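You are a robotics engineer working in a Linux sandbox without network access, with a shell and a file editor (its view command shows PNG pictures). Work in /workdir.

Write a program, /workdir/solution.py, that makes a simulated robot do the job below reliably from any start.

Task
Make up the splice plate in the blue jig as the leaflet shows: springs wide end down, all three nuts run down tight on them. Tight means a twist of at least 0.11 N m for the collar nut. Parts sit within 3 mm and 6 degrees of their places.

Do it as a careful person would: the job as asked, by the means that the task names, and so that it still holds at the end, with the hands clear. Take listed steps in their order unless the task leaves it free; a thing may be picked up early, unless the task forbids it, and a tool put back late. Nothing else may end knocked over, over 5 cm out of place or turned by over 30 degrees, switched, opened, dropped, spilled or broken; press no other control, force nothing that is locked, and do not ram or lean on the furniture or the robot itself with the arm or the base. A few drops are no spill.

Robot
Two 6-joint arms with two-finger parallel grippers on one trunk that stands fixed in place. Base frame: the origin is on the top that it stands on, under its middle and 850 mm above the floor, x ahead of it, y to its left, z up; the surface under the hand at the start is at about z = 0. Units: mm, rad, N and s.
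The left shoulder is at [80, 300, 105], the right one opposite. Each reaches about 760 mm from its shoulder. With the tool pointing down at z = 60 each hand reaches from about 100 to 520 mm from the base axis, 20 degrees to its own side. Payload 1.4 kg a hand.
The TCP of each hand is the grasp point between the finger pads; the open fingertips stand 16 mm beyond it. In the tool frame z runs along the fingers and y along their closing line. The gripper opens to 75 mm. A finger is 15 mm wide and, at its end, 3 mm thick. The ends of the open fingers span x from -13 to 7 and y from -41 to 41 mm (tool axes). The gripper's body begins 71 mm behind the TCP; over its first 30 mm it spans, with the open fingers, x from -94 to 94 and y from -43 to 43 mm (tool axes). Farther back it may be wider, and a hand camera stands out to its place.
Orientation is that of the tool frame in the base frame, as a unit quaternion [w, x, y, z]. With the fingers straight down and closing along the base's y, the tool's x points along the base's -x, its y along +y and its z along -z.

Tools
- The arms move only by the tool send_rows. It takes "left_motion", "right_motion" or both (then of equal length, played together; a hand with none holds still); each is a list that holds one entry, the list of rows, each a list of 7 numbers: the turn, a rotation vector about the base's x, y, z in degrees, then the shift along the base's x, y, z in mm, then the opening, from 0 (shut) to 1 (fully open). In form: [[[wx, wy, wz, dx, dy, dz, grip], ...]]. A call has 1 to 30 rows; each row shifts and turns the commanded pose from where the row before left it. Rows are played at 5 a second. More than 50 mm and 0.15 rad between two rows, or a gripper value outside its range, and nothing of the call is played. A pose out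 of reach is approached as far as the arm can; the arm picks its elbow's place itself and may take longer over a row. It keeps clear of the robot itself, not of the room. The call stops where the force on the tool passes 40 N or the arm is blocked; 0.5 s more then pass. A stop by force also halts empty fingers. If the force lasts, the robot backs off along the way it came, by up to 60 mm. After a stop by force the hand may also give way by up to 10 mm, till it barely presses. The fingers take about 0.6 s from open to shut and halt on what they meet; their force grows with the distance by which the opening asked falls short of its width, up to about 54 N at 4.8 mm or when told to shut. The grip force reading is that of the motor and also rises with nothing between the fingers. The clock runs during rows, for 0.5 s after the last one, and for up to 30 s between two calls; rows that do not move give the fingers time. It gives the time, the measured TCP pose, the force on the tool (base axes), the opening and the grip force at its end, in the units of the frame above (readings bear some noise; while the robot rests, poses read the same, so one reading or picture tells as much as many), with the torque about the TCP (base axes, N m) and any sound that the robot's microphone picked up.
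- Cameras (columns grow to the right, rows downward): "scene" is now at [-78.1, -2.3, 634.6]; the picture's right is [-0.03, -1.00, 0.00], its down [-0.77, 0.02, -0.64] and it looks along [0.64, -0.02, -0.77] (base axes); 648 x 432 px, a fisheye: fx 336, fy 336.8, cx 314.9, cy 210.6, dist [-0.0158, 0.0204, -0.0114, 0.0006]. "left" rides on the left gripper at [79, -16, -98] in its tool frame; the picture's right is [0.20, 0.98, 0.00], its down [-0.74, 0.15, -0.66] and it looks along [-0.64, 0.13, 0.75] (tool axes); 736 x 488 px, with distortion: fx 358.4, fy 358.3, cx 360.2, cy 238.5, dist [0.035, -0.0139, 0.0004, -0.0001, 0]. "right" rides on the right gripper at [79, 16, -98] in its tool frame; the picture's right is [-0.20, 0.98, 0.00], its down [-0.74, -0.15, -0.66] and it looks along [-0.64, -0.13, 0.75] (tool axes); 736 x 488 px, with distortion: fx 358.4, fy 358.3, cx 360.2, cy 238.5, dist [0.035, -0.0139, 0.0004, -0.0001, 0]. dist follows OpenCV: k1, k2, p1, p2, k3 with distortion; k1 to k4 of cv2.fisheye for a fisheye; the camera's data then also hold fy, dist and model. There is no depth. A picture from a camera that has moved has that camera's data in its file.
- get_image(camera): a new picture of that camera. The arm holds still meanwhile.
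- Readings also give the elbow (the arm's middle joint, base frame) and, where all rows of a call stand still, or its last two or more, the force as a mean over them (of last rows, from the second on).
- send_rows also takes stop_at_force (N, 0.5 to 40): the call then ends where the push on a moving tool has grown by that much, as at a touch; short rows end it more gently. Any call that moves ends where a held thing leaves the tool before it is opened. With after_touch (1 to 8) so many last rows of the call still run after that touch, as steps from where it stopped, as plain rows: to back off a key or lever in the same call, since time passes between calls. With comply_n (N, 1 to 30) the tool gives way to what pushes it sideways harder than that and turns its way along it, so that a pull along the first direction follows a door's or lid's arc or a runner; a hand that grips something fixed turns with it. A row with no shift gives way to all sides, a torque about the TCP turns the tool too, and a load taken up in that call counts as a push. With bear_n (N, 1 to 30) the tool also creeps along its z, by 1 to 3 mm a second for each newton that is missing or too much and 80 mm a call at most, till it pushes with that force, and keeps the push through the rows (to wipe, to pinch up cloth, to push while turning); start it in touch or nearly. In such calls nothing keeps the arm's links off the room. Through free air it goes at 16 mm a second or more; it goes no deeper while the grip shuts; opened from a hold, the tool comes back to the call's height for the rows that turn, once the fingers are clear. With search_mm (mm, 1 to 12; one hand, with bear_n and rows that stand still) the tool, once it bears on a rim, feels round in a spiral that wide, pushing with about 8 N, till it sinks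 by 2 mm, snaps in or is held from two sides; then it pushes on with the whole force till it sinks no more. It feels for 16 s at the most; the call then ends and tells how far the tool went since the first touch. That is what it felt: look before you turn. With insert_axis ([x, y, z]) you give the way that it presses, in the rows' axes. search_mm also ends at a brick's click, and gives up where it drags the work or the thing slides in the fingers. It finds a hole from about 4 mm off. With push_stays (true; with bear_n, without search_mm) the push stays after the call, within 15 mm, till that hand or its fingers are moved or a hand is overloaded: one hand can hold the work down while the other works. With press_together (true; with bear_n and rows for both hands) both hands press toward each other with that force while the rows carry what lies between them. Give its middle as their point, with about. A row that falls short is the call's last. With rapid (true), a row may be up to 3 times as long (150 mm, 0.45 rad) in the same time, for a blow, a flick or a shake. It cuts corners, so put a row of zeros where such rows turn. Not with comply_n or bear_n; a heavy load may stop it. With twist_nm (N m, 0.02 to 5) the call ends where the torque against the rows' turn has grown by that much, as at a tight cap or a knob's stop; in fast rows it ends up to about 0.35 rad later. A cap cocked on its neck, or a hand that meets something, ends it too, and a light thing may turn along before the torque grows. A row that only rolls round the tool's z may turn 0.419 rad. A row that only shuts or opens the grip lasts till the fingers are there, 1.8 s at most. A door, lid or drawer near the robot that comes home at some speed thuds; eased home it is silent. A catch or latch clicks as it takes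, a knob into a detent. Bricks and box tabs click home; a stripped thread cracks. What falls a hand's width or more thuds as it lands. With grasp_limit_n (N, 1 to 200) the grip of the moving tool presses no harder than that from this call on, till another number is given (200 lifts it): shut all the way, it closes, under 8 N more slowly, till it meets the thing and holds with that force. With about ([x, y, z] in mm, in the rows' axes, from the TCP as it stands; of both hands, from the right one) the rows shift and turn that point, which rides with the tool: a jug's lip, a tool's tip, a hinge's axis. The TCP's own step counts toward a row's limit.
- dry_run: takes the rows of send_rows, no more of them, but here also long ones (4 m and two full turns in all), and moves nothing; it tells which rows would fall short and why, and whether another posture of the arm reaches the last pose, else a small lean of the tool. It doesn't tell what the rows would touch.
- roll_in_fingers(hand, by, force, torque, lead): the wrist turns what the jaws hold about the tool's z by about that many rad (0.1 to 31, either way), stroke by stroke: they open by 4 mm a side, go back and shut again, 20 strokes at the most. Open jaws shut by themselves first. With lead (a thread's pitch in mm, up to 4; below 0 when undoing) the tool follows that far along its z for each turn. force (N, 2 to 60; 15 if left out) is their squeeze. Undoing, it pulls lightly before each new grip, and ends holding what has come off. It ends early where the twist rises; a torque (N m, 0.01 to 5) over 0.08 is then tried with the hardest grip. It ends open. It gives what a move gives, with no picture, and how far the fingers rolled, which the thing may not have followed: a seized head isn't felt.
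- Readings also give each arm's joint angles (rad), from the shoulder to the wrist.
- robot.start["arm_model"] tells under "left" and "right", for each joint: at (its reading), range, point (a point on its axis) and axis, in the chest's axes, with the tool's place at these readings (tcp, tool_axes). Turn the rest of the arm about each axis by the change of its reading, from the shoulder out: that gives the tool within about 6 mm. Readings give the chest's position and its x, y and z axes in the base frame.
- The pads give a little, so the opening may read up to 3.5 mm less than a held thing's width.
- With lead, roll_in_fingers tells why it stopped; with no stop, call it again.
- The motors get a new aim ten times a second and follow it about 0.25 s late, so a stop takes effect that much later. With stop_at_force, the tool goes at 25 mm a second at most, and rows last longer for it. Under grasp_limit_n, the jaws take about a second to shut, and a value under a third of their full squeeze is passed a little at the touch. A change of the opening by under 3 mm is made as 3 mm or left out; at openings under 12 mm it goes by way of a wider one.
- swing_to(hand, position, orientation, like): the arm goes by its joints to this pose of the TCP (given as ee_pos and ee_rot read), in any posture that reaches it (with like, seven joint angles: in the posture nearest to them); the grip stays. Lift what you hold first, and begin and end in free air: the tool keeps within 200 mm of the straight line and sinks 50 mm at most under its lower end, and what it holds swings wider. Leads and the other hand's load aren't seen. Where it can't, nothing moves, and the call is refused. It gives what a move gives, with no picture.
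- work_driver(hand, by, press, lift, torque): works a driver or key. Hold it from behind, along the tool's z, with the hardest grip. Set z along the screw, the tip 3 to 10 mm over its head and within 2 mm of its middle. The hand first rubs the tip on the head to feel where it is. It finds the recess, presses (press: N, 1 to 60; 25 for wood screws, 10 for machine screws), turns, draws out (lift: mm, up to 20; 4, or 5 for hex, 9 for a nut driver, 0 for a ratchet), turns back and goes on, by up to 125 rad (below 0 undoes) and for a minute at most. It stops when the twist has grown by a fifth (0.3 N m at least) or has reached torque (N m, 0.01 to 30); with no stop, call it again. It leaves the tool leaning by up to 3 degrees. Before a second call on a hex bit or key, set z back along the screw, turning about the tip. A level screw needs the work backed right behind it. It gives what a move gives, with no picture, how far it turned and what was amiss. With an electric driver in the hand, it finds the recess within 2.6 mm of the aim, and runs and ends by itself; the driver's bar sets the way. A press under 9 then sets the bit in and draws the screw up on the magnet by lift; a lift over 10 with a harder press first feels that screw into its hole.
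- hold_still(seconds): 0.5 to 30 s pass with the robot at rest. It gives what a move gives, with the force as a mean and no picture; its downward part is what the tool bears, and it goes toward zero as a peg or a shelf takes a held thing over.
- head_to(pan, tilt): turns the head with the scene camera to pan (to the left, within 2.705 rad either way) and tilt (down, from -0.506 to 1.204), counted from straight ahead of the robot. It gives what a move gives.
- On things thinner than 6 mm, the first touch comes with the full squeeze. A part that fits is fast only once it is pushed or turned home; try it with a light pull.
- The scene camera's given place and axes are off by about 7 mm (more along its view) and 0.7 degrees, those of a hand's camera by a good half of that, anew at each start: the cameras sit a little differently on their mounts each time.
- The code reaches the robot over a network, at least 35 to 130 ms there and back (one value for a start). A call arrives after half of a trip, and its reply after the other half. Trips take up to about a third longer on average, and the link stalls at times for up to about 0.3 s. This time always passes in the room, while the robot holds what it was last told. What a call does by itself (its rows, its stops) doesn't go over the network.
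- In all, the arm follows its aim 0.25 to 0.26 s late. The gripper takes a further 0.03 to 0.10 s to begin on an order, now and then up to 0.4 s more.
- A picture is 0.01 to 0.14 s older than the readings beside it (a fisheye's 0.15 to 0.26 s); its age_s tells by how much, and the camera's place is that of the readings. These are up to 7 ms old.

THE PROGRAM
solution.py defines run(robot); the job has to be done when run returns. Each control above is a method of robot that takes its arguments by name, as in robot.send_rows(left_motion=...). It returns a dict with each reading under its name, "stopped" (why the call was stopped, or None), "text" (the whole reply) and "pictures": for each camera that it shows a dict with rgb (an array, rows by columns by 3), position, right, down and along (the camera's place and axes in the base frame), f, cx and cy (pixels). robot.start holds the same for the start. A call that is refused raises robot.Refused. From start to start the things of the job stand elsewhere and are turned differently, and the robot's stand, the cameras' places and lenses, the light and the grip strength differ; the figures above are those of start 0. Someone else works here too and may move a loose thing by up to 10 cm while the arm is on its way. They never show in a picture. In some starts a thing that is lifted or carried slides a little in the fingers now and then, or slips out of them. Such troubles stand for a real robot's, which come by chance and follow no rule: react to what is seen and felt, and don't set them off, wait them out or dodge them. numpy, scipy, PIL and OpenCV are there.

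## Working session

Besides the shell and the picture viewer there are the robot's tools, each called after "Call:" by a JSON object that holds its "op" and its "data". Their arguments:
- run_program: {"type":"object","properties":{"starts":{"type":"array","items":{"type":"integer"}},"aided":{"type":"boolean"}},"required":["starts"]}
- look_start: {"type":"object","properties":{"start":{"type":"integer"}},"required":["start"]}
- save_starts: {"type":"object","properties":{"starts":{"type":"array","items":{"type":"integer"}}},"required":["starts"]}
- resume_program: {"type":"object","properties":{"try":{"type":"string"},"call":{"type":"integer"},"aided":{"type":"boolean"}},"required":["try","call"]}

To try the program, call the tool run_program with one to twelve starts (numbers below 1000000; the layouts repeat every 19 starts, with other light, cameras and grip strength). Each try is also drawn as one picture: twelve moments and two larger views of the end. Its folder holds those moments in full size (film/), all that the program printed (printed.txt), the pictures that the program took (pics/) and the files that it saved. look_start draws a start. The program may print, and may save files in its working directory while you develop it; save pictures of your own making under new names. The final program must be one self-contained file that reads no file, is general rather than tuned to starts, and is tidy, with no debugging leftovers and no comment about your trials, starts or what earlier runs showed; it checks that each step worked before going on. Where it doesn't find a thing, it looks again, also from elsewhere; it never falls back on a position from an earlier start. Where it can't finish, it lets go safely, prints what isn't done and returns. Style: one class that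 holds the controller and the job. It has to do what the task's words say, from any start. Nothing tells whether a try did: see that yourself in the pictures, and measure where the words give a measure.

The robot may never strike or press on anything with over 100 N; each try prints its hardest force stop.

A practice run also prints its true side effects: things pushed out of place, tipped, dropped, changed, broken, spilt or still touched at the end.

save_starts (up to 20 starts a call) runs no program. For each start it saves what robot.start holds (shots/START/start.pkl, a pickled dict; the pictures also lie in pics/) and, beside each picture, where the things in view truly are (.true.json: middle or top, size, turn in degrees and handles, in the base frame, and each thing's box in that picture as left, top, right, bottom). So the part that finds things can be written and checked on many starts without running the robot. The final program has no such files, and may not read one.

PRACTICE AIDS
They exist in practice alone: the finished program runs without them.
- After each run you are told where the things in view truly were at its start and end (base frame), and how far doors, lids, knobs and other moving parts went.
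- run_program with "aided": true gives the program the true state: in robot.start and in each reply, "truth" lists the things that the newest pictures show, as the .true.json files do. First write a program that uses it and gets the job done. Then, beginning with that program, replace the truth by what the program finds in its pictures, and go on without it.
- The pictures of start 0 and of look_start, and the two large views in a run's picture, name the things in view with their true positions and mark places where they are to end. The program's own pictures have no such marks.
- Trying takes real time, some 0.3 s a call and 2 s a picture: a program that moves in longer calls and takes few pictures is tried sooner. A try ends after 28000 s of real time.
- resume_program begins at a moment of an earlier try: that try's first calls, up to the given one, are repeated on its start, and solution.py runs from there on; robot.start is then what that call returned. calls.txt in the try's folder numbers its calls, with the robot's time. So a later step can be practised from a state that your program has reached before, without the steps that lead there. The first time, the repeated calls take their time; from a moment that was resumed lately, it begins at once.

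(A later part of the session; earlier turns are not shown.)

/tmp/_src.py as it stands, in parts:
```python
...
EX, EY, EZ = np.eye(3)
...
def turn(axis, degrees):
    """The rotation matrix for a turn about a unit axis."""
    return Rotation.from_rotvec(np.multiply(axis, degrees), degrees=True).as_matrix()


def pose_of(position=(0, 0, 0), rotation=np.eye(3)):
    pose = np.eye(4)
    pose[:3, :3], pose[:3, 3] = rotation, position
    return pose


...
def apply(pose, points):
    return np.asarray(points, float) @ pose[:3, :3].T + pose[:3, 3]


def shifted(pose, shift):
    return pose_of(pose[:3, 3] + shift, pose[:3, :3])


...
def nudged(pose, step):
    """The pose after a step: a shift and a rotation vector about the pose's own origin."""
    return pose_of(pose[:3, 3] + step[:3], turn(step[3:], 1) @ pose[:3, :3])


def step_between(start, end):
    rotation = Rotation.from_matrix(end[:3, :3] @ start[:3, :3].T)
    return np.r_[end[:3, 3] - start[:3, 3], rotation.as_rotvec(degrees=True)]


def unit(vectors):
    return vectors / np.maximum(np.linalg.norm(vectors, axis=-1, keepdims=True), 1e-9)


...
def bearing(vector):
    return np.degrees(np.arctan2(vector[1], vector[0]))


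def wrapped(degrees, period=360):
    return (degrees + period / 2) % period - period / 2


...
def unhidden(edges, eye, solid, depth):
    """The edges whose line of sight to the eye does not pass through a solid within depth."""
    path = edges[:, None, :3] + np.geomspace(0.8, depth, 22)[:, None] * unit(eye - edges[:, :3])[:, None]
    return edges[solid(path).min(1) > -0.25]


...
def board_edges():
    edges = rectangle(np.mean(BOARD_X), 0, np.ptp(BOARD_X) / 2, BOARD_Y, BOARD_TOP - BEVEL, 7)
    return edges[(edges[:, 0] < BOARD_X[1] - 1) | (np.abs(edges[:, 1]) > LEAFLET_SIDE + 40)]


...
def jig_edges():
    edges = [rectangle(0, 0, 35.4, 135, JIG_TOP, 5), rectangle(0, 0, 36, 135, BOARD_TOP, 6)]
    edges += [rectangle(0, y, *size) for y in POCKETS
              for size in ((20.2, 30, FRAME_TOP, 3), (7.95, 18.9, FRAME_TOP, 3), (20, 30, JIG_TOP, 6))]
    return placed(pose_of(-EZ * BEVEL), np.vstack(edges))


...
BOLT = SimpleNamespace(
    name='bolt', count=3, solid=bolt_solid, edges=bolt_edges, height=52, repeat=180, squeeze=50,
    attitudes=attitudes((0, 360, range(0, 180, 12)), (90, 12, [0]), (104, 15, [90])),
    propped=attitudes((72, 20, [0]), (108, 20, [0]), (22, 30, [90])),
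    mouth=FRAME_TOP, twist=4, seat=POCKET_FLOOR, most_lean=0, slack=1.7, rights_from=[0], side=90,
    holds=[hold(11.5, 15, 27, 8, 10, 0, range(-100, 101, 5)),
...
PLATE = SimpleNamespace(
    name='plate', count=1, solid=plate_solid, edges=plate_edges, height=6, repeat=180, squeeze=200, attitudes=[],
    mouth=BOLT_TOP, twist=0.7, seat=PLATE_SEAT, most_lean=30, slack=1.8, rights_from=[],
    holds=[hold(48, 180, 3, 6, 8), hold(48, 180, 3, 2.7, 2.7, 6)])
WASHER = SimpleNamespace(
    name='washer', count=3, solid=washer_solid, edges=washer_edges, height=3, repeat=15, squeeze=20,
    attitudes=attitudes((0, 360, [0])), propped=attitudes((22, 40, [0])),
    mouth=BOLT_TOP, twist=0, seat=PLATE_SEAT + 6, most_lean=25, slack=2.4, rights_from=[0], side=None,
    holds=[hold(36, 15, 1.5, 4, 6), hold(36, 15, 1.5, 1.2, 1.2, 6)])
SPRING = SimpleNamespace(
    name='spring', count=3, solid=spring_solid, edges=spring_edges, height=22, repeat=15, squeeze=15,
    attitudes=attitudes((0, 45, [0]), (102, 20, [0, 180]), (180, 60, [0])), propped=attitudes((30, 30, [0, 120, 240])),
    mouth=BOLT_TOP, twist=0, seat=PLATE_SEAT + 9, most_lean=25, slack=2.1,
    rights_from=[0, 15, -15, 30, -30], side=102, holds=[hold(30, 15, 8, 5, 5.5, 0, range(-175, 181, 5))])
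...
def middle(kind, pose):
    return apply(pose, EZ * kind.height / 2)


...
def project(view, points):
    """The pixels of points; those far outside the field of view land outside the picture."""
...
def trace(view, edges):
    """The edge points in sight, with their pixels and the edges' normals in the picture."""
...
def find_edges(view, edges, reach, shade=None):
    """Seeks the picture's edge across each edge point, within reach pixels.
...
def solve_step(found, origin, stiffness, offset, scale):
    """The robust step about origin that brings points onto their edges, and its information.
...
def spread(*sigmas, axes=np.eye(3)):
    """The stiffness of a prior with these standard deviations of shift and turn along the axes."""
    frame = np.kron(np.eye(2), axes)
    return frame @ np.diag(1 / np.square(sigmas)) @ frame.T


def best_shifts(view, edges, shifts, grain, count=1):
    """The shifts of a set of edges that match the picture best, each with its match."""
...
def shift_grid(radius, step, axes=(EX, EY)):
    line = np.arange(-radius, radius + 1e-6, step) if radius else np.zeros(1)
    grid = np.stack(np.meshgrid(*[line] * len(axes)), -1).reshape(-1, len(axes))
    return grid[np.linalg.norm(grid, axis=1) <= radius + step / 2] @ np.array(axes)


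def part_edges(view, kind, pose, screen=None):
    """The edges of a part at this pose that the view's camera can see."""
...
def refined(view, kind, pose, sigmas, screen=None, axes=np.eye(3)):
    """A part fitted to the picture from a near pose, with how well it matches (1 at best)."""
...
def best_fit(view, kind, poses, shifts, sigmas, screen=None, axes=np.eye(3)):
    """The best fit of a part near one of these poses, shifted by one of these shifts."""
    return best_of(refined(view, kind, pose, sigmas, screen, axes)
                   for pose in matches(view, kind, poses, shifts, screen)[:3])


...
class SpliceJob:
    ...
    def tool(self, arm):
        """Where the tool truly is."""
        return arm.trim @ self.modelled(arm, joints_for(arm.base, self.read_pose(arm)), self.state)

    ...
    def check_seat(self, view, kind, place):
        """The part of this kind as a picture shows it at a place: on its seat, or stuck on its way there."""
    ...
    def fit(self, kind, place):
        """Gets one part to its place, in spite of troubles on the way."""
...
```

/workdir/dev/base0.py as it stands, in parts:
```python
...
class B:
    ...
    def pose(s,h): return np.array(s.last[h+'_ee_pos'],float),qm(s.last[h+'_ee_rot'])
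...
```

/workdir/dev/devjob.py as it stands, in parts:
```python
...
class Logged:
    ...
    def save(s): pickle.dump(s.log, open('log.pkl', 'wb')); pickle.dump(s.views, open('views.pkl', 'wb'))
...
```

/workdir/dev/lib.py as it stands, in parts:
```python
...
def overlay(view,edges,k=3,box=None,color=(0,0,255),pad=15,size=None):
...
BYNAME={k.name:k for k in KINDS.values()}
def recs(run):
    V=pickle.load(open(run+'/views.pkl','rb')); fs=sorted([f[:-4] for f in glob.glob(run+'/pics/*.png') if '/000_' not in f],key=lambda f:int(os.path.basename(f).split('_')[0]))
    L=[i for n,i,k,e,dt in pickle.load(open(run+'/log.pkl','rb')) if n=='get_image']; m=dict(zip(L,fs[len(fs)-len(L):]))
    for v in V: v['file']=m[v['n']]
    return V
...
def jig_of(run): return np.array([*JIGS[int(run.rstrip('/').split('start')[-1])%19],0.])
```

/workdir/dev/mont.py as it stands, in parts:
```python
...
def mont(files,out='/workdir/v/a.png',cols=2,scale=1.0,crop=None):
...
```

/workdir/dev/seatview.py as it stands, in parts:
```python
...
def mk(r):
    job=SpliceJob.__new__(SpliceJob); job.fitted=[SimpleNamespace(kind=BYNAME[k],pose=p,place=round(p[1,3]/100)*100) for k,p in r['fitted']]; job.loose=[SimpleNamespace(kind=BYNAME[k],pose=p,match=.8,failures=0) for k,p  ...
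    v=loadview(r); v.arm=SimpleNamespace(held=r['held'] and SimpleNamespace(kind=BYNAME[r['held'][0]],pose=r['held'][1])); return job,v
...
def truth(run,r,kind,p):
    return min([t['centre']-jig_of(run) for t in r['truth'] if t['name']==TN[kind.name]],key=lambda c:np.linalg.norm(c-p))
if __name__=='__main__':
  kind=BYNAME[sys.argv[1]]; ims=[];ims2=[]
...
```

```bash
cd /workdir/dev && export OMP_NUM_THREADS=1 OPENBLAS_NUM_THREADS=1; cat > rel3.py <<'EOF'
# spring seat fits for all yaws
from seatview import *
kind=SPRING; out=[]
runs=sorted(glob.glob('/workdir/runs/015_*'))[int(sys.argv[1])::2]
for run in runs:
    if run.endswith('74'): continue
    for r in recs(run):
        if r['tag']!='release' or not r['loose'] or r['loose'][-1][0]!=kind.name: continue
        job,v=mk(r); place=round(r['loose'][-1][1][1,3]/100)*100; P=np.array([0,place,57.])
        T=min([t for t in r['truth'] if t['name']=='cone spring'],key=lambda t:np.linalg.norm(t['centre']-jig_of(run)-P)); Tc=T['centre']-jig_of(run)
        if np.abs(Tc-P).max()>6: continue
        screen=job.screen(v.arm,v.tool); x=unit((v.pose[:3,3]-P)[:2]); A=np.array([x,[-x[1],x[0]]]); F=[]
        for yaw in range(0,360,20):
            p=pose_of((0,place,kind.seat),turn(EZ,yaw))
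            for m,s in best_shifts(v,part_edges(v,kind,p,screen),shift_grid(4.2,0.5),v.soft_grain,2):
                t=refined(v,kind,shifted(p,s),(2,2,.3,.7,.7,15),screen); c=middle(kind,t.pose)
                F.append((m,t.match,*(A@(c-Tc)[:2]),wrapped(bearing(t.pose[:3,0])-T['yaw']),c[2]))
        F=np.array(F); b=F[F[:,1].argmax()]; good=F[np.hypot(F[:,2],F[:,3])<1.3]; g=good[good[:,1].argmax()] if len(good) else b*0
        print(run[-2:],r['n'],'best',b.round(2),'| near truth',g.round(2),'prior yaw',round(wrapped(bearing(r['loose'][-1][1][:3,0])-T['yaw'])),flush=True)
EOF
(python rel3.py 0 > /tmp/a.txt &  python rel3.py 1 > /tmp/b.txt; wait); cat /tmp/a.txt /tmp/b.txt | sed 's/  */ /g'
```

```text
57 437 best [ 0.52 0.63 2.16 0.32 67.19 57. ] | near truth [ 0.54 0.62 1.21 0.33 108.09 57. ] prior yaw 16
57 486 best [ 0.73 0.82 -1.79 1.42 8.46 57. ] | near truth [ 0.62 0.67 1.21 0.04 -172.8 57. ] prior yaw 7
57 538 best [ 0.61 0.72 0.94 0.79 -17.29 57. ] | near truth [ 0.61 0.72 0.94 0.79 -17.29 57. ] prior yaw 4
59 498 best [ 0.61 0.62 -0.93 -1.22 -127.55 57. ] | near truth [ 0.63 0.61 0.8 0.22 -5.29 57. ] prior yaw 54
59 549 best [ 0.68 0.71 -0.73 -1.08 -136.02 57. ] | near truth [ 0.61 0.65 -0.26 -1.14 -17.86 57. ] prior yaw 43
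59 627 best [ 0.63 0.69 0.47 -0.74 -7.78 57. ] | near truth [ 0.63 0.69 0.47 -0.74 -7.78 57. ] prior yaw 93
62 483 best [ 0.62 0.69 -0.59 0.48 8.55 57. ] | near truth [ 0.62 0.69 -0.59 0.48 8.55 57. ] prior yaw -4
62 536 best [ 0.56 0.63 0.58 0.5 5.32 57. ] | near truth [ 0.56 0.63 0.58 0.5 5.32 57. ] prior yaw 9
62 587 best [ 0.54 0.62 1.08 -0.28 -14.18 57. ] | near truth [ 0.54 0.62 1.08 -0.28 -14.18 57. ] prior yaw 31
65 450 best [ 0.65 0.66 0.66 -0.01 -16.28 57. ] | near truth [ 0.65 0.66 0.66 -0.01 -16.28 57. ] prior yaw 4
65 500 best [ 0.6 0.64 0.2 -0.83 -154.36 57. ] | near truth [ 0.6 0.64 0.2 -0.83 -154.36 57. ] prior yaw -49
65 528 best [ 0.63 0.68 0.2 -0.6 -136.39 57. ] | near truth [ 0.63 0.68 0.2 -0.6 -136.39 57. ] prior yaw 53
65 577 best [ 0.58 0.6 0.13 0.06 99.05 57. ] | near truth [ 0.58 0.6 0.13 0.06 99.05 57. ] prior yaw 110
70 454 best [ 0.62 0.67 -0.68 -0.09 -26.22 57. ] | near truth [ 0.62 0.67 -0.68 -0.09 -26.22 57. ] prior yaw -95
70 507 best [ 0.68 0.77 -0.4 -0.28 -121.31 57. ] | near truth [ 0.68 0.77 -0.4 -0.28 -121.31 57. ] prior yaw 44
70 556 best [ 0.67 0.69 0.47 -0.65 -86.77 57. ] | near truth [ 0.67 0.69 0.47 -0.65 -86.77 57. ] prior yaw 45
58 521 best [ 0.58 0.68 0.03 0.43 -26.52 57. ] | near truth [ 0.58 0.68 0.03 0.43 -26.52 57. ] prior yaw -167
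58 572 best [ 0.62 0.7 2.21 -1.23 5.51 57. ] | near truth [ 0. 0. 0. -0. 0. 0.] prior yaw 24
58 652 best [ 0.56 0.62 -0.46 -0.22 169.29 57. ] | near truth [ 0.56 0.62 -0.46 -0.22 169.29 57. ] prior yaw 19
58 680 best [ 0.62 0.67 0.34 0. 127.52 57. ] | near truth [ 0.62 0.67 0.34 0. 127.52 57. ] prior yaw -102
60 446 best [ 0.56 0.61 2.83 0.42 43.56 56.99] | near truth [ 0.52 0.59 0.59 0.4 148.1 57. ] prior yaw -33
60 496 best [ 0.63 0.64 0.47 -0.57 7.54 57. ] | near truth [ 0.63 0.64 0.47 -0.57 7.54 57. ] prior yaw 3
60 527 best [ 0.62 0.62 -0.54 -0.59 -130.61 57. ] | near truth [ 0.62 0.62 -0.54 -0.59 -130.61 57. ] prior yaw -44
60 580 best [ 0.62 0.69 1.21 -0.48 4.28 57. ] | near truth [ 0.61 0.64 1.05 -0.52 22.09 57. ] prior yaw 9
60 607 best [ 0.6 0.67 1.14 -0.3 7.16 57. ] | near truth [ 0.6 0.67 1.14 -0.3 7.16 57. ] prior yaw -2
64 458 best [ 0.61 0.7 -1.55 -0.99 44.81 57. ] | near truth [ 0.57 0.69 -0.57 -0.91 -5.18 57. ] prior yaw -5
64 506 best [ 0.66 0.71 1.3 0.08 -15.32 57. ] | near truth [ 0.66 0.7 1.24 0.1 5.06 57. ] prior yaw -31
64 553 best [ 0.62 0.65 0.43 0.13 -123.85 57. ] | near truth [ 0.62 0.65 0.43 0.13 -123.85 57. ] prior yaw 4
68 541 best [ 0.67 0.76 2.7 0.11 3.5 57. ] | near truth [ 0.61 0.68 0.19 0.2 159.75 57. ] prior yaw 2
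68 595 best [ 0.63 0.73 -2.25 -1.05 90.25 57.01] | near truth [ 0.63 0.68 -0.34 -1.23 -7.34 56.99] prior yaw 6
68 649 best [ 0.61 0.71 -0.3 -0.67 -155.34 57. ] | near truth [ 0.61 0.71 -0.3 -0.67 -155.34 57. ] prior yaw 166
73 457 best [ 0.7 0.71 -1.99 -0.07 85.8 57. ] | near truth [ 0.67 0.68 0.82 -0.56 147.93 57. ] prior yaw 3
73 513 best [ 0.6 0.73 0.34 -0.48 34.68 57. ] | near truth [ 0.6 0.73 0.34 -0.48 34.68 57. ] prior yaw 3
73 592 best [ 0.58 0.64 5. -0.28 -48.26 57. ] | near truth [ 0.48 0.52 0.65 0.14 -46.23 57. ] prior yaw -22
73 619 best [ 0.6 0.63 1.63 0.77 12.8 57. ] | near truth [ 0.5 0.52 0.43 1.13 -107.74 56.99] prior yaw 23
75 513 best [ 0.58 0.64 0.78 -0.82 38.81 57.01] | near truth [ 0.58 0.64 0.78 -0.82 38.81 57.01] prior yaw -11
75 566 best [ 0.63 0.7 1.73 -0.92 91.42 57. ] | near truth [ 0.65 0.65 0.92 -0.87 -48.02 57. ] prior yaw 167
75 591 best [ 0.61 0.65 0.5 0.26 64.93 57. ] | near truth [ 0.61 0.65 0.5 0.26 64.93 57. ] prior yaw -17
75 671 best [ 0.65 0.72 0.99 0.57 -8.22 57. ] | near truth [ 0.65 0.72 0.99 0.57 -8.22 57. ] prior yaw 45
75 697 best [ 0.69 0.75 0.55 1. 40.96 57. ] | near truth [ 0.69 0.75 0.55 1. 40.96 57. ] prior yaw -51
```

```bash
cd /workdir/dev && export OMP_NUM_THREADS=1 OPENBLAS_NUM_THREADS=1; cat > rel4.py <<'EOF'
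from seatview import *
kind=SPRING; ims=[[],[],[]]
for a in sys.argv[1:]:
    s,n=a.split(':'); run=sorted(glob.glob(f'/workdir/runs/*_start{s}'))[-1]; r=[r for r in recs(run) if r['n']==int(n)][0]; job,v=mk(r)
    place=round(r['loose'][-1][1][1,3]/100)*100; P=np.array([0,place,57.]); screen=job.screen(v.arm,v.tool)
    T=min([t for t in r['truth'] if t['name']=='cone spring'],key=lambda t:np.linalg.norm(t['centre']-jig_of(run)-P)); Tc=T['centre']-jig_of(run); print(T)
    true=pose_of((*Tc[:2],46),turn(EZ,T['yaw'])); fit=best_fit(v,kind,[pose_of((0,place,46),turn(EZ,T['yaw']))],shift_grid(4,.5),(2,2,.3,.7,.7,5),screen); print(fit.match,fit.pose[:3,3],Tc)
    E=part_edges(v,kind,true,screen); uv=project(v,E[:,:3]); c=(uv.min(0)+uv.max(0))/2; h=(uv.max(0)-uv.min(0)).max()/2+16; b=[*(c-h),*(c+h)]
    ims[0].append(overlay(v,E[:0],box=b,size=400)); ims[1].append(overlay(v,E,box=b,size=400)); ims[2].append(overlay(v,part_edges(v,kind,fit.pose,screen),box=b,size=400,color=(0,255,0)))
mont(ims[0]+ims[1]+ims[2],cols=len(ims[0]))
EOF
python rel4.py 68:541 58:572 57:486
```

```text
{'name': 'cone spring', 'centre': [283.0, 250.0, 57.0], 'size': [33.0, 31.0, 22.0], 'yaw': -62.0, 'tilt': 0, 'foot_top_z': [46.0, 68.0]}
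0.7663171059507723 [ 0.3  99.89 46.  ] [  3. 100.  57.]
{'name': 'cone spring', 'centre': [282.0, 98.0, 57.0], 'size': [33.0, 31.0, 22.0], 'yaw': -144.0, 'tilt': 0, 'foot_top_z': [46.0, 68.0]}
0.6533785942584154 [ 1.19  0.37 46.  ] [ 2. -2. 57.]
{'name': 'cone spring', 'centre': [280.0, 102.0, 57.0], 'size': [33.0, 31.0, 22.0], 'yaw': 173.0, 'tilt': 0, 'foot_top_z': [46.0, 68.0]}
0.7942750856541725 [ 0.15 -0.26 46.  ] [ 0.  2. 57.]
```

View /workdir/v/a.png

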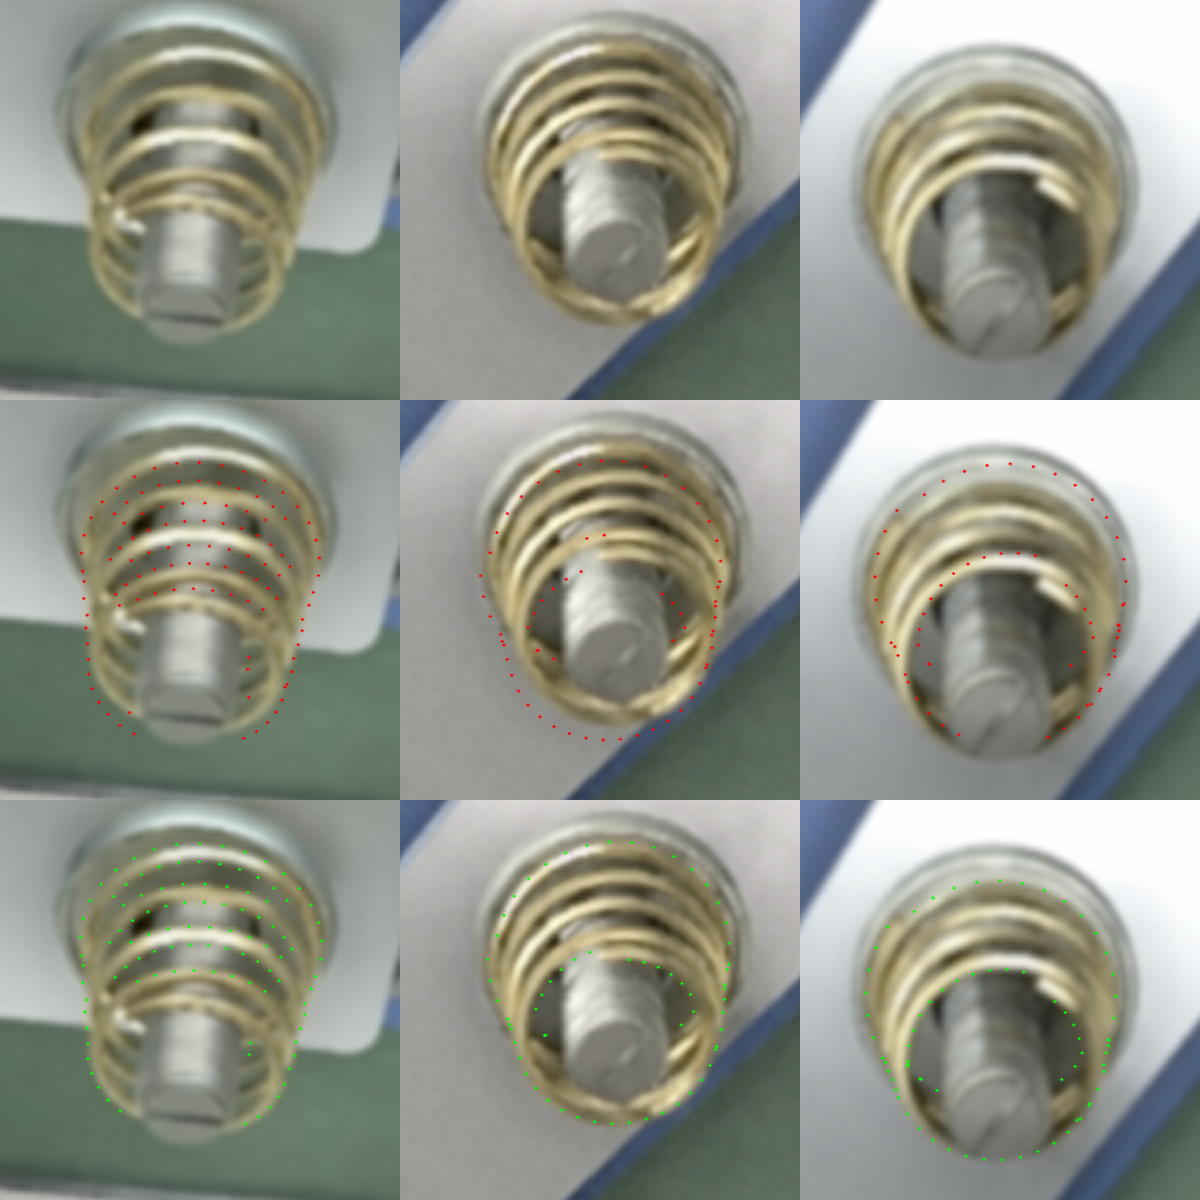

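```bash
cd /workdir/dev && export OMP_NUM_THREADS=1 OPENBLAS_NUM_THREADS=1; cat > rel5.py <<'EOF'
from seatview import *
kind=SPRING; out=[]
runs=sorted(glob.glob('/workdir/runs/015_*'))
for run in runs:
    if run.endswith('74'): continue
    for r in recs(run):
        if r['tag']!='release' or not r['loose'] or r['loose'][-1][0]!=kind.name: continue
        job,v=mk(r); place=round(r['loose'][-1][1][1,3]/100)*100; P=np.array([0,place,57.])
        T=min([t for t in r['truth'] if t['name']=='cone spring'],key=lambda t:np.linalg.norm(t['centre']-jig_of(run)-P)); Tc=T['centre']-jig_of(run)
        if np.abs(Tc-P).max()>6: continue
        screen=job.screen(v.arm,v.tool)
        fit=best_fit(v,kind,[pose_of((0,place,46),turn(EZ,T['yaw']))],shift_grid(4.5,.5),(2,2,.3,.7,.7,3),screen)
        d=Tc-fit.pose[:3,3]; b=turn(EZ,-T['yaw'])@d; x=unit((v.pose[:3,3]-P)[:2]); A=np.array([x,[-x[1],x[0]]])
        out.append(np.r_[b[:2],A@d[:2],(fit.pose[:3,3]-P)[:2],(Tc-P)[:2],fit.match,T['yaw'],T['size'][:2],int(run[-2:]),r['n']])
out=np.array(out); print(out.round(1)); print(out.mean(0),out.std(0))
EOF
python rel5.py
```

```text
[[   0.5    3.4   -3.4   -0.3   -2.4    0.5    1.     0.     0.5  -91.    33.    31.    57.   437. ]
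 [   0.4   -2.2    1.9   -1.3    0.1   -0.3    0.     2.     0.8  173.    33.    31.    57.   486. ]
 [  -0.8   -0.8   -0.8   -0.8    0.9   -0.2    1.     1.     0.7 -139.    33.    31.    57.   538. ]
 [   0.4    0.3    0.1   -0.4   -1.1    1.6   -1.     2.     0.6   47.    33.    31.    58.   521. ]
 [   0.7    2.4   -2.2    1.2    1.2    0.4    2.    -2.     0.7 -144.    33.    31.    58.   572. ]
 [   1.3   -0.2   -0.9    1.     1.7    0.9    3.     1.     0.6   11.    33.    31.    58.   652. ]
 [   0.7    0.4   -0.8    0.2    0.4   -1.5    1.    -1.     0.6   12.    33.    31.    58.   680. ]
 [  -0.1    0.8   -0.8   -0.2   -1.8    0.2   -1.     0.     0.6 -114.    33.    31.    59.   498. ]
 [   0.3   -1.5    0.3    1.5    0.2   -0.6    1.    -2.     0.6   17.    33.    31.    59.   549. ]
 [  -0.8   -0.2   -0.5    0.6   -0.8    0.3    0.     0.     0.6  147.    33.    31.    59.   627. ]
 [   3.     0.9   -3.2   -0.3   -0.1    0.6    3.     0.     0.6  -27.    33.    31.    60.   446. ]
 [   0.8    0.3   -0.5    0.6   -2.     1.2   -2.     2.     0.7   72.    33.    31.    60.   496. ]
 [   0.5   -0.2   -0.1    0.5    2.8    0.5    3.     1.     0.6   89.    33.    31.    60.   527. ]
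 [  -0.4    1.1   -1.1    0.4    1.9   -1.5    3.    -1.     0.6  -84.    33.    31.    60.   580. ]
 [  -0.5    1.2   -1.2    0.5   -0.2   -1.5    1.    -1.     0.6  -88.    33.    31.    60.   607. ]
 [  -0.3   -0.6    0.6   -0.4   -0.4   -0.6   -1.    -1.     0.7  -26.    33.    31.    62.   483. ]
 [  -0.5    0.6   -0.6   -0.5    1.2    0.2    1.     1.     0.6  -24.    33.    31.    62.   536. ]
 [   1.     0.1   -1.     0.3   -2.    -1.3   -1.    -1.     0.6   14.    33.    31.    62.   587. ]
 [  -0.4    1.2    0.8    0.9    0.8   -1.8    1.    -3.     0.7  170.    33.    31.    64.   458. ]
 [   0.6   -1.2   -1.3   -0.2    0.1   -1.     1.    -2.     0.7   16.    33.    31.    64.   506. ]
 [   0.7    0.9   -1.1   -0.1    0.    -0.6    1.     0.     0.6  -19.    33.    31.    64.   553. ]
 [   0.8   -1.1   -1.4   -0.1   -1.4   -0.     0.     0.     0.7   56.    33.    31.    65.   450. ]
 [  -0.3   -0.4   -0.2    0.5    2.    -0.5    2.    -1.     0.6   34.    33.    31.    65.   500. ]
 [  -0.3   -0.4   -0.2    0.5    1.    -0.5    1.    -1.     0.6   37.    33.    31.    65.   528. ]
 [  -0.2   -0.4   -0.4   -0.     0.7   -0.3    1.     0.     0.6  160.    33.    31.    65.   577. ]
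 [   1.2    2.4   -2.7   -0.1    0.3   -0.1    3.     0.     0.8  -62.    33.    31.    68.   541. ]
 [   1.3   -0.2    0.5    1.2   -0.6   -0.9    0.    -2.     0.7  -51.    33.    31.    68.   595. ]
 [  -0.1   -0.6   -0.1    0.6   -0.6    1.2    0.     1.     0.7   74.    33.    31.    68.   649. ]
 [  -0.3   -0.6    0.6    0.2    1.7    0.1    1.     0.     0.6  -55.    33.    31.    70.   454. ]
 [   0.8    0.1   -0.6    0.6    0.2   -1.1    1.    -1.     0.6    1.    33.    31.    70.   507. ]
 [   1.3    0.6   -1.3    0.6   -1.4   -1.2    0.    -1.     0.6  -15.    33.    31.    70.   556. ]
 [   2.4   -0.7    2.5    0.5    2.5   -0.1    0.     0.     0.7 -168.    33.    31.    73.   457. ]
 [   0.8   -0.4   -0.8    0.5    0.1   -0.3    1.     0.     0.7   42.    33.    31.    73.   513. ]
 [  -2.3    0.9   -2.5   -0.1    0.3    0.2    2.     2.     0.6 -113.    33.    31.    73.   592. ]
 [  -2.9    1.8   -3.4    0.    -1.8   -0.9    1.     1.     0.6 -113.    33.    31.    73.   619. ]
 [   0.8    0.9   -1.1    0.7   -0.1   -1.4    1.    -2.     0.6  -79.    33.    31.    75.   513. ]
 [  -1.     0.6   -0.7    0.9   -1.5    2.    -1.     1.     0.6  148.    33.    31.    75.   566. ]
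 [  -0.9   -0.3   -0.9   -0.1    0.1   -0.8    1.    -1.     0.6  152.    33.    31.    75.   591. ]
 [   0.    -1.2   -1.    -0.6   -2.2   -0.    -1.     0.     0.7   90.    33.    31.    75.   671. ]
 [   0.2   -1.1   -0.7   -0.9   -0.1   -1.3    1.    -1.     0.7   96.    33.    31.    75.   697. ]]
[  0.22   0.16  -0.75   0.2   -0.    -0.26   0.78  -0.23   0.64   6.15  33.    31.    64.97 547.88] [ 1.06  1.13  1.22  0.61  1.3   0.9   1.23  1.23  0.06 92.77  0.    0.    6.14 67.41]
```

```bash
cd /workdir/dev && export OMP_NUM_THREADS=1 OPENBLAS_NUM_THREADS=1; cat > rel2.py <<'EOF'
# seat measure of washers/springs against the bolt measured in the same view
from seatview import *
kind=BYNAME[sys.argv[1]]; rows=[]; ims=[]
for run in sorted(glob.glob('/workdir/runs/015_*')):
    if run.endswith('74'): continue
    for r in recs(run):
        if r['tag']!='release' or not r['loose'] or r['loose'][-1][0]!=kind.name: continue
        job,v=mk(r); place=round(r['loose'][-1][1][1,3]/100)*100
        t=job.check_seat(v,kind,place); c=middle(kind,t.pose); T=truth(run,r,kind,c)
        if abs(T[0])>6 or abs(T[1]-place)>6 or T[2]>60: continue
        top=kind.seat+kind.height+1 if kind is WASHER else 66
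        scr=lambda p: p[...,2]-top
        fit=best_fit(v,BOLT,[pose_of((0,place,26),turn(EZ,90))],shift_grid(4,.5),(2,2,.3,.3,.3,2),scr)
        tip=apply(fit.pose,EZ*52)[:2]; TB=truth(run,r,BOLT,np.array([0,place,52]))
        R=v.tool[:3,:3]; x=unit((v.pose[:3,3]-c)[:2]); A=np.array([x,[-x[1],x[0]]])
        rows.append(np.r_[A@(c-T)[:2],A@(tip-TB[:2]),A@(T[:2]-(0,place)),A@(TB[:2]-(0,place)),t.match,fit.match,int(run[-2:]),r['n']])
        E=np.vstack([part_edges(v,BOLT,fit.pose,scr),part_edges(v,kind,t.pose,job.screen(v.arm,v.tool))]); ims.append(overlay(v,E,size=200,pad=6)); cv2.putText(ims[-1],'%s:%d %.1f %.1f'%(run[-2:],r['n'],*(rows[-1][:2]-rows[-1][2:4])),(2,12),0,.42,(0,255,255),1)
v=np.array(rows); np.save(f'/tmp/rel_{kind.name}.npy',v); pickle.dump(ims,open(f'/tmp/rel_{kind.name}.pkl','wb'))
print(np.round(v[np.abs(v[:,:4]).max(1)>1.2],1))
for nm,d in (('part err',v[:,:2]),('bolt err',v[:,2:4]),('part-bolt err',v[:,:2]-v[:,2:4]),('part-bolt vs jig truth',v[:,:2]-v[:,2:4]-v[:,6:8])): print(nm,d.mean(0),d.std(0))
EOF
(python rel2.py washer > /tmp/w.txt &  python rel2.py spring > /tmp/s.txt; wait); cat /tmp/w.txt /tmp/s.txt
```

```text
[[ -1.6   1.1  -2.    0.5   1.4   0.2   0.    0.    0.8   0.5  57.  339. ]
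 [ -1.6   1.2  -1.7   0.9   2.8  -0.3   0.    0.    0.8   0.6  58.  434. ]
 [  1.3   0.3  -0.2   0.   -2.1  -0.8   0.    0.    0.4   0.5  60.  387. ]
 [  0.3   1.9  -0.1   1.2   0.4  -0.9   0.    0.    0.6   0.7  62.  393. ]
 [ -2.   -0.5  -0.7  -0.4   1.3   1.9   0.    0.    0.6   0.6  64.  328. ]
 [  1.7  -1.6   1.1  -2.   -0.9  -0.4   0.    0.    0.6   0.5  64.  368. ]
 [  2.1  -0.2   1.7   0.1  -0.9   0.5   0.    0.    0.6   0.7  64.  406. ]
 [ -1.4  -1.6  -1.5  -1.3   1.    2.    0.    0.    0.6   0.5  68.  450. ]
 [  1.6  -0.    0.7  -0.3  -0.7   0.7   0.    0.    0.5   0.6  68.  490. ]
 [  0.5  -0.4   1.4   0.1   0.5   0.9   0.    0.    0.6   0.5  70.  401. ]
 [  3.1   0.2   3.4  -0.6   0.    0.    0.    0.    0.7   0.3  75.  390. ]
 [  1.4   0.7  -0.7   0.3  -3.   -0.2   0.    0.    0.6   0.7  75.  408. ]]
part err [ 0.16 -0.12] [1.   0.74]
bolt err [ 0.09 -0.03] [0.99 0.58]
part-bolt err [ 0.06 -0.09] [0.67 0.52]
part-bolt vs jig truth [ 0.   -0.14] [0.65 0.6 ]
[[  1.7   0.3   3.    0.3  -1.   -0.2   0.    0.    0.6   0.2  57.  437. ]
 [ -1.8   1.4  -2.7   0.5   1.6  -1.3   0.    0.    0.8   0.5  57.  486. ]
 [  1.4  -1.2   1.4  -0.6  -2.8   0.2   0.    0.    0.7   0.6  58.  572. ]
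 [  3.6   0.4   3.5   0.4  -2.9  -0.8   0.    0.    0.6   0.2  60.  446. ]
 [  0.3  -0.8  -2.   -1.3  -2.8   0.5   0.    0.    0.7   0.3  60.  496. ]
 [  1.2  -0.4   0.9   0.1  -1.4   2.8   0.    0.    0.6   0.6  60.  580. ]
 [ -1.8  -1.   -0.2  -1.1   1.7   2.7   0.    0.    0.7   0.3  64.  458. ]
 [  1.3   0.1   1.4  -0.6  -2.2   0.3   0.    0.    0.7   0.5  64.  506. ]
 [  1.2   0.1   1.8   0.2  -0.9   0.4   0.    0.    0.6   0.4  64.  553. ]
 [  0.    0.1   1.4  -0.4  -0.8   0.6   0.    0.    0.6   0.5  65.  577. ]
 [  3.2   0.1   2.8   0.1  -3.   -0.    0.    0.    0.7   0.3  68.  541. ]
 [ -2.5  -1.1  -1.1  -0.8   1.6   1.2   0.    0.    0.7   0.3  68.  595. ]
 [ -0.4  -0.2   3.7  -0.   -1.   -0.1   0.    0.    0.7   0.4  70.  454. ]
 [  0.8  -0.6   1.5   0.    0.6   0.8   0.    0.    0.7   0.4  70.  556. ]
 [ -1.9   0.   -1.2  -0.8   0.    0.    0.    0.    0.7   0.6  73.  457. ]
 [  5.5  -0.3   1.1  -0.5  -2.8  -0.1   0.    0.    0.7   0.3  73.  592. ]
 [  1.5   0.7   2.1  -3.1  -1.4  -0.3   0.    0.    0.6   0.3  73.  619. ]
 [  1.2  -0.7   1.   -0.6  -0.9   2.    0.    1.    0.6   0.5  75.  513. ]
 [  1.4  -1.   -0.4  -0.1   1.2  -0.8   0.    0.    0.6   0.4  75.  566. ]]
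part err [ 0.5  -0.15] [1.47 0.65]
bolt err [ 0.48 -0.26] [1.34 0.66]
part-bolt err [0.02 0.11] [1.28 0.79]
part-bolt vs jig truth [-0.02  0.04] [1.29 0.78]
```

```bash
cd /workdir/dev && export OMP_NUM_THREADS=1 OPENBLAS_NUM_THREADS=1; cat > regview.py <<'EOF'
from seatview import *
ims=[]
for a in sys.argv[1:]:
    s,n=a.split(':'); run=sorted(glob.glob(f'/workdir/runs/*_start{s}'))[-1]; r=[r for r in recs(run) if r['n']==int(n)][0]; job,v=mk(r)
    eye=v.pose[:3,3]; solid=job.screen(v.arm,v.tool)
    E=np.vstack([unhidden(board_edges(),eye,solid,300),unhidden(jig_edges(),eye,solid,60)]+[part_edges(v,t.kind,t.pose,job.screen(v.arm,v.tool,t)) for t in job.fitted if t.kind is BOLT])
    E=trace(v,E)[0]; print(a,r['jump'].round(1),r['anchored'],r['side'])
    ims.append(overlay(v,E,box=[0,0,736,488],k=1.05))
mont(ims,cols=2)
EOF
python regview.py 75:390 57:339 68:541 60:446
```

```text
75:390 [-0.6  0.3  0.2  0.  -0.  -0.3] True left
57:339 [-2.3 -0.3 -0.9 -0.   0.   0.2] True right
68:541 [0.5 0.2 0.  0.2 0.2 0.3] True left
60:446 [ 0.2  0.7 -0.5  0.1  0.2  0.2] True left
```

View /workdir/v/a.png

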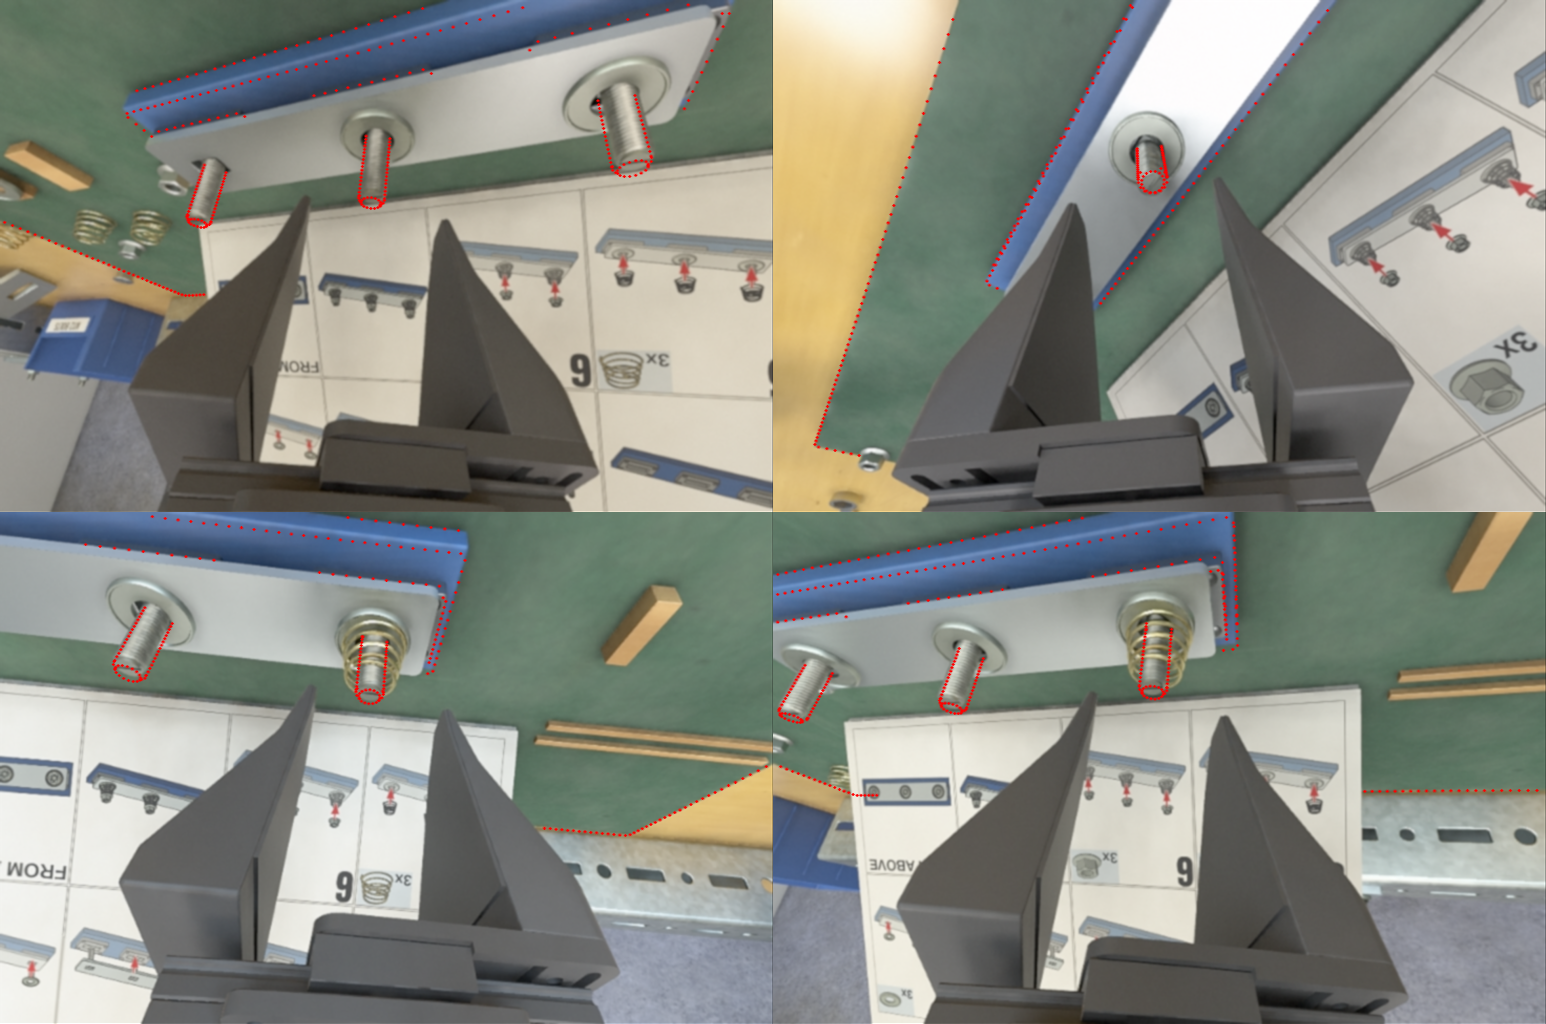

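```bash
cd /workdir/dev && export OMP_NUM_THREADS=1 OPENBLAS_NUM_THREADS=1; cat > reg2.py <<'EOF'
# re-register views with extra landmarks; error of parts against truth
from seatview import *
def rereg(job,v,mode,reaches=(4.5,3,2,2)):
    r=v.rec; mount=r['mount']; expected=nudged(r['tool'],-r['jump']); stiffness=spread(1.2,1.2,1.2,.35,.35,.35)
    v.pose=r['tool']@mount; eye=v.pose[:3,3]; solid=job.screen(v.arm,r['tool'])
    E=[unhidden(board_edges(),eye,solid,300),unhidden(jig_edges(),eye,solid,60)]
    for t in job.fitted:
        if t.kind is PLATE and 'p' in mode:
            e=part_edges(v,PLATE,pose_of((0,0,PLATE.seat),turn(EZ,90)),job.screen(v.arm,r['tool'],t)); E.append(e[(np.abs(e[:,0])>20)&(np.abs(e[:,4])>.9)])
        if t.kind is BOLT and 'b' in mode:
            e=part_edges(v,BOLT,pose_of((0,t.place,26),turn(EZ,90)),job.screen(v.arm,r['tool'],t)); E.append(e[e[:,2]>50])
    tool=r['tool']
    for reach in reaches:
        found=[find_edges(v,e,reach) for e in E]; found=[(p,d,-g) for p,d,g in found]
        step,_=solve_step(found,tool[:3,3],stiffness,step_between(expected,tool),reach/2.5); tool=nudged(tool,step); v.pose=tool@mount
    v.tool=tool
if __name__=='__main__':
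  kind=BYNAME[sys.argv[1]]; rows={}
  for run in sorted(glob.glob('/workdir/runs/015_*')):
    if run.endswith('74'): continue
    for r in recs(run):
        if r['tag']!='release' or not r['loose'] or r['loose'][-1][0]!=kind.name: continue
        job,v=mk(r); place=round(r['loose'][-1][1][1,3]/100)*100
        for mode in ('','p','b','pb'):
            rereg(job,v,mode)
            t=job.check_seat(v,kind,place); c=middle(kind,t.pose); T=truth(run,r,kind,c)
            if abs(T[0])>6 or abs(T[1]-place)>6 or T[2]>60: continue
            x=unit((v.pose[:3,3]-c)[:2]); A=np.array([x,[-x[1],x[0]]])
            rows.setdefault(mode,[]).append(np.r_[A@(c-T)[:2],t.match,int(run[-2:]),r['n']])
  for m,v in rows.items():
    v=np.array(v); print(kind.name,repr(m),v[:,:3].mean(0),v[:,:2].std(0),v[np.abs(v[:,:2]).max(1)>1.6].round(1).tolist())
EOF
(python reg2.py washer > /tmp/w.txt &  python reg2.py spring > /tmp/s.txt; wait); cat /tmp/w.txt /tmp/s.txt
```

```text
washer '' [ 0.19 -0.21  0.61] [1.08 0.84] [[-1.7, 0.7, 0.8, 57.0, 339.0], [0.4, 2.1, 0.5, 62.0, 393.0], [0.8, -1.9, 0.6, 64.0, 368.0], [2.4, 0.2, 0.6, 64.0, 406.0], [1.8, 0.0, 0.5, 68.0, 490.0], [1.8, -0.7, 0.6, 70.0, 401.0], [4.0, -0.2, 0.7, 75.0, 390.0]]
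washer 'p' [-0.08 -0.19  0.61] [0.84 0.66] [[-1.8, 0.9, 0.8, 57.0, 339.0], [-2.0, -0.7, 0.6, 64.0, 328.0], [2.0, -0.1, 0.6, 64.0, 406.0]]
washer 'b' [ 0.17 -0.16  0.61] [0.91 0.67] [[-0.1, 1.9, 0.6, 62.0, 393.0], [2.1, -0.2, 0.6, 64.0, 406.0], [2.9, 0.6, 0.7, 75.0, 390.0]]
washer 'pb' [-0.01 -0.19  0.61] [0.75 0.61] [[1.9, -0.2, 0.6, 64.0, 406.0]]
spring '' [ 0.51 -0.2   0.66] [1.56 0.66] [[2.0, 0.3, 0.6, 57.0, 437.0], [-2.0, 1.1, 0.8, 57.0, 486.0], [1.6, 0.4, 0.7, 57.0, 538.0], [4.4, 0.4, 0.6, 60.0, 446.0], [-1.8, -1.1, 0.7, 64.0, 458.0], [3.4, 0.0, 0.7, 68.0, 541.0], [-2.1, -1.0, 0.7, 68.0, 595.0], [-2.1, -0.2, 0.7, 73.0, 457.0], [5.5, -0.4, 0.7, 73.0, 592.0], [1.6, 0.7, 0.6, 73.0, 619.0]]
spring 'p' [ 0.24 -0.11  0.66] [1.41 0.68] [[2.0, 0.3, 0.6, 57.0, 437.0], [-1.8, 1.4, 0.8, 57.0, 486.0], [4.5, 0.4, 0.6, 60.0, 446.0], [-2.1, -1.0, 0.7, 64.0, 458.0], [3.4, 0.0, 0.7, 68.0, 541.0], [-2.4, -0.5, 0.7, 73.0, 513.0], [4.2, 0.4, 0.6, 73.0, 592.0]]
spring 'b' [ 0.49 -0.08  0.66] [1.31 0.51] [[2.5, -0.0, 0.6, 57.0, 437.0], [-1.7, 0.9, 0.8, 57.0, 486.0], [3.2, 0.5, 0.6, 60.0, 446.0], [-1.7, -0.9, 0.7, 64.0, 458.0], [1.8, 0.3, 0.7, 68.0, 541.0], [-1.9, 0.4, 0.7, 73.0, 457.0], [5.5, -0.3, 0.7, 73.0, 592.0]]
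spring 'pb' [ 0.41 -0.05  0.66] [1.14 0.6 ] [[2.6, -0.0, 0.6, 57.0, 437.0], [3.2, 0.5, 0.6, 60.0, 446.0], [-2.0, -0.9, 0.7, 64.0, 458.0], [1.9, 0.2, 0.7, 68.0, 541.0], [4.2, 0.5, 0.6, 73.0, 592.0], [1.7, -0.3, 0.6, 75.0, 566.0]]
```

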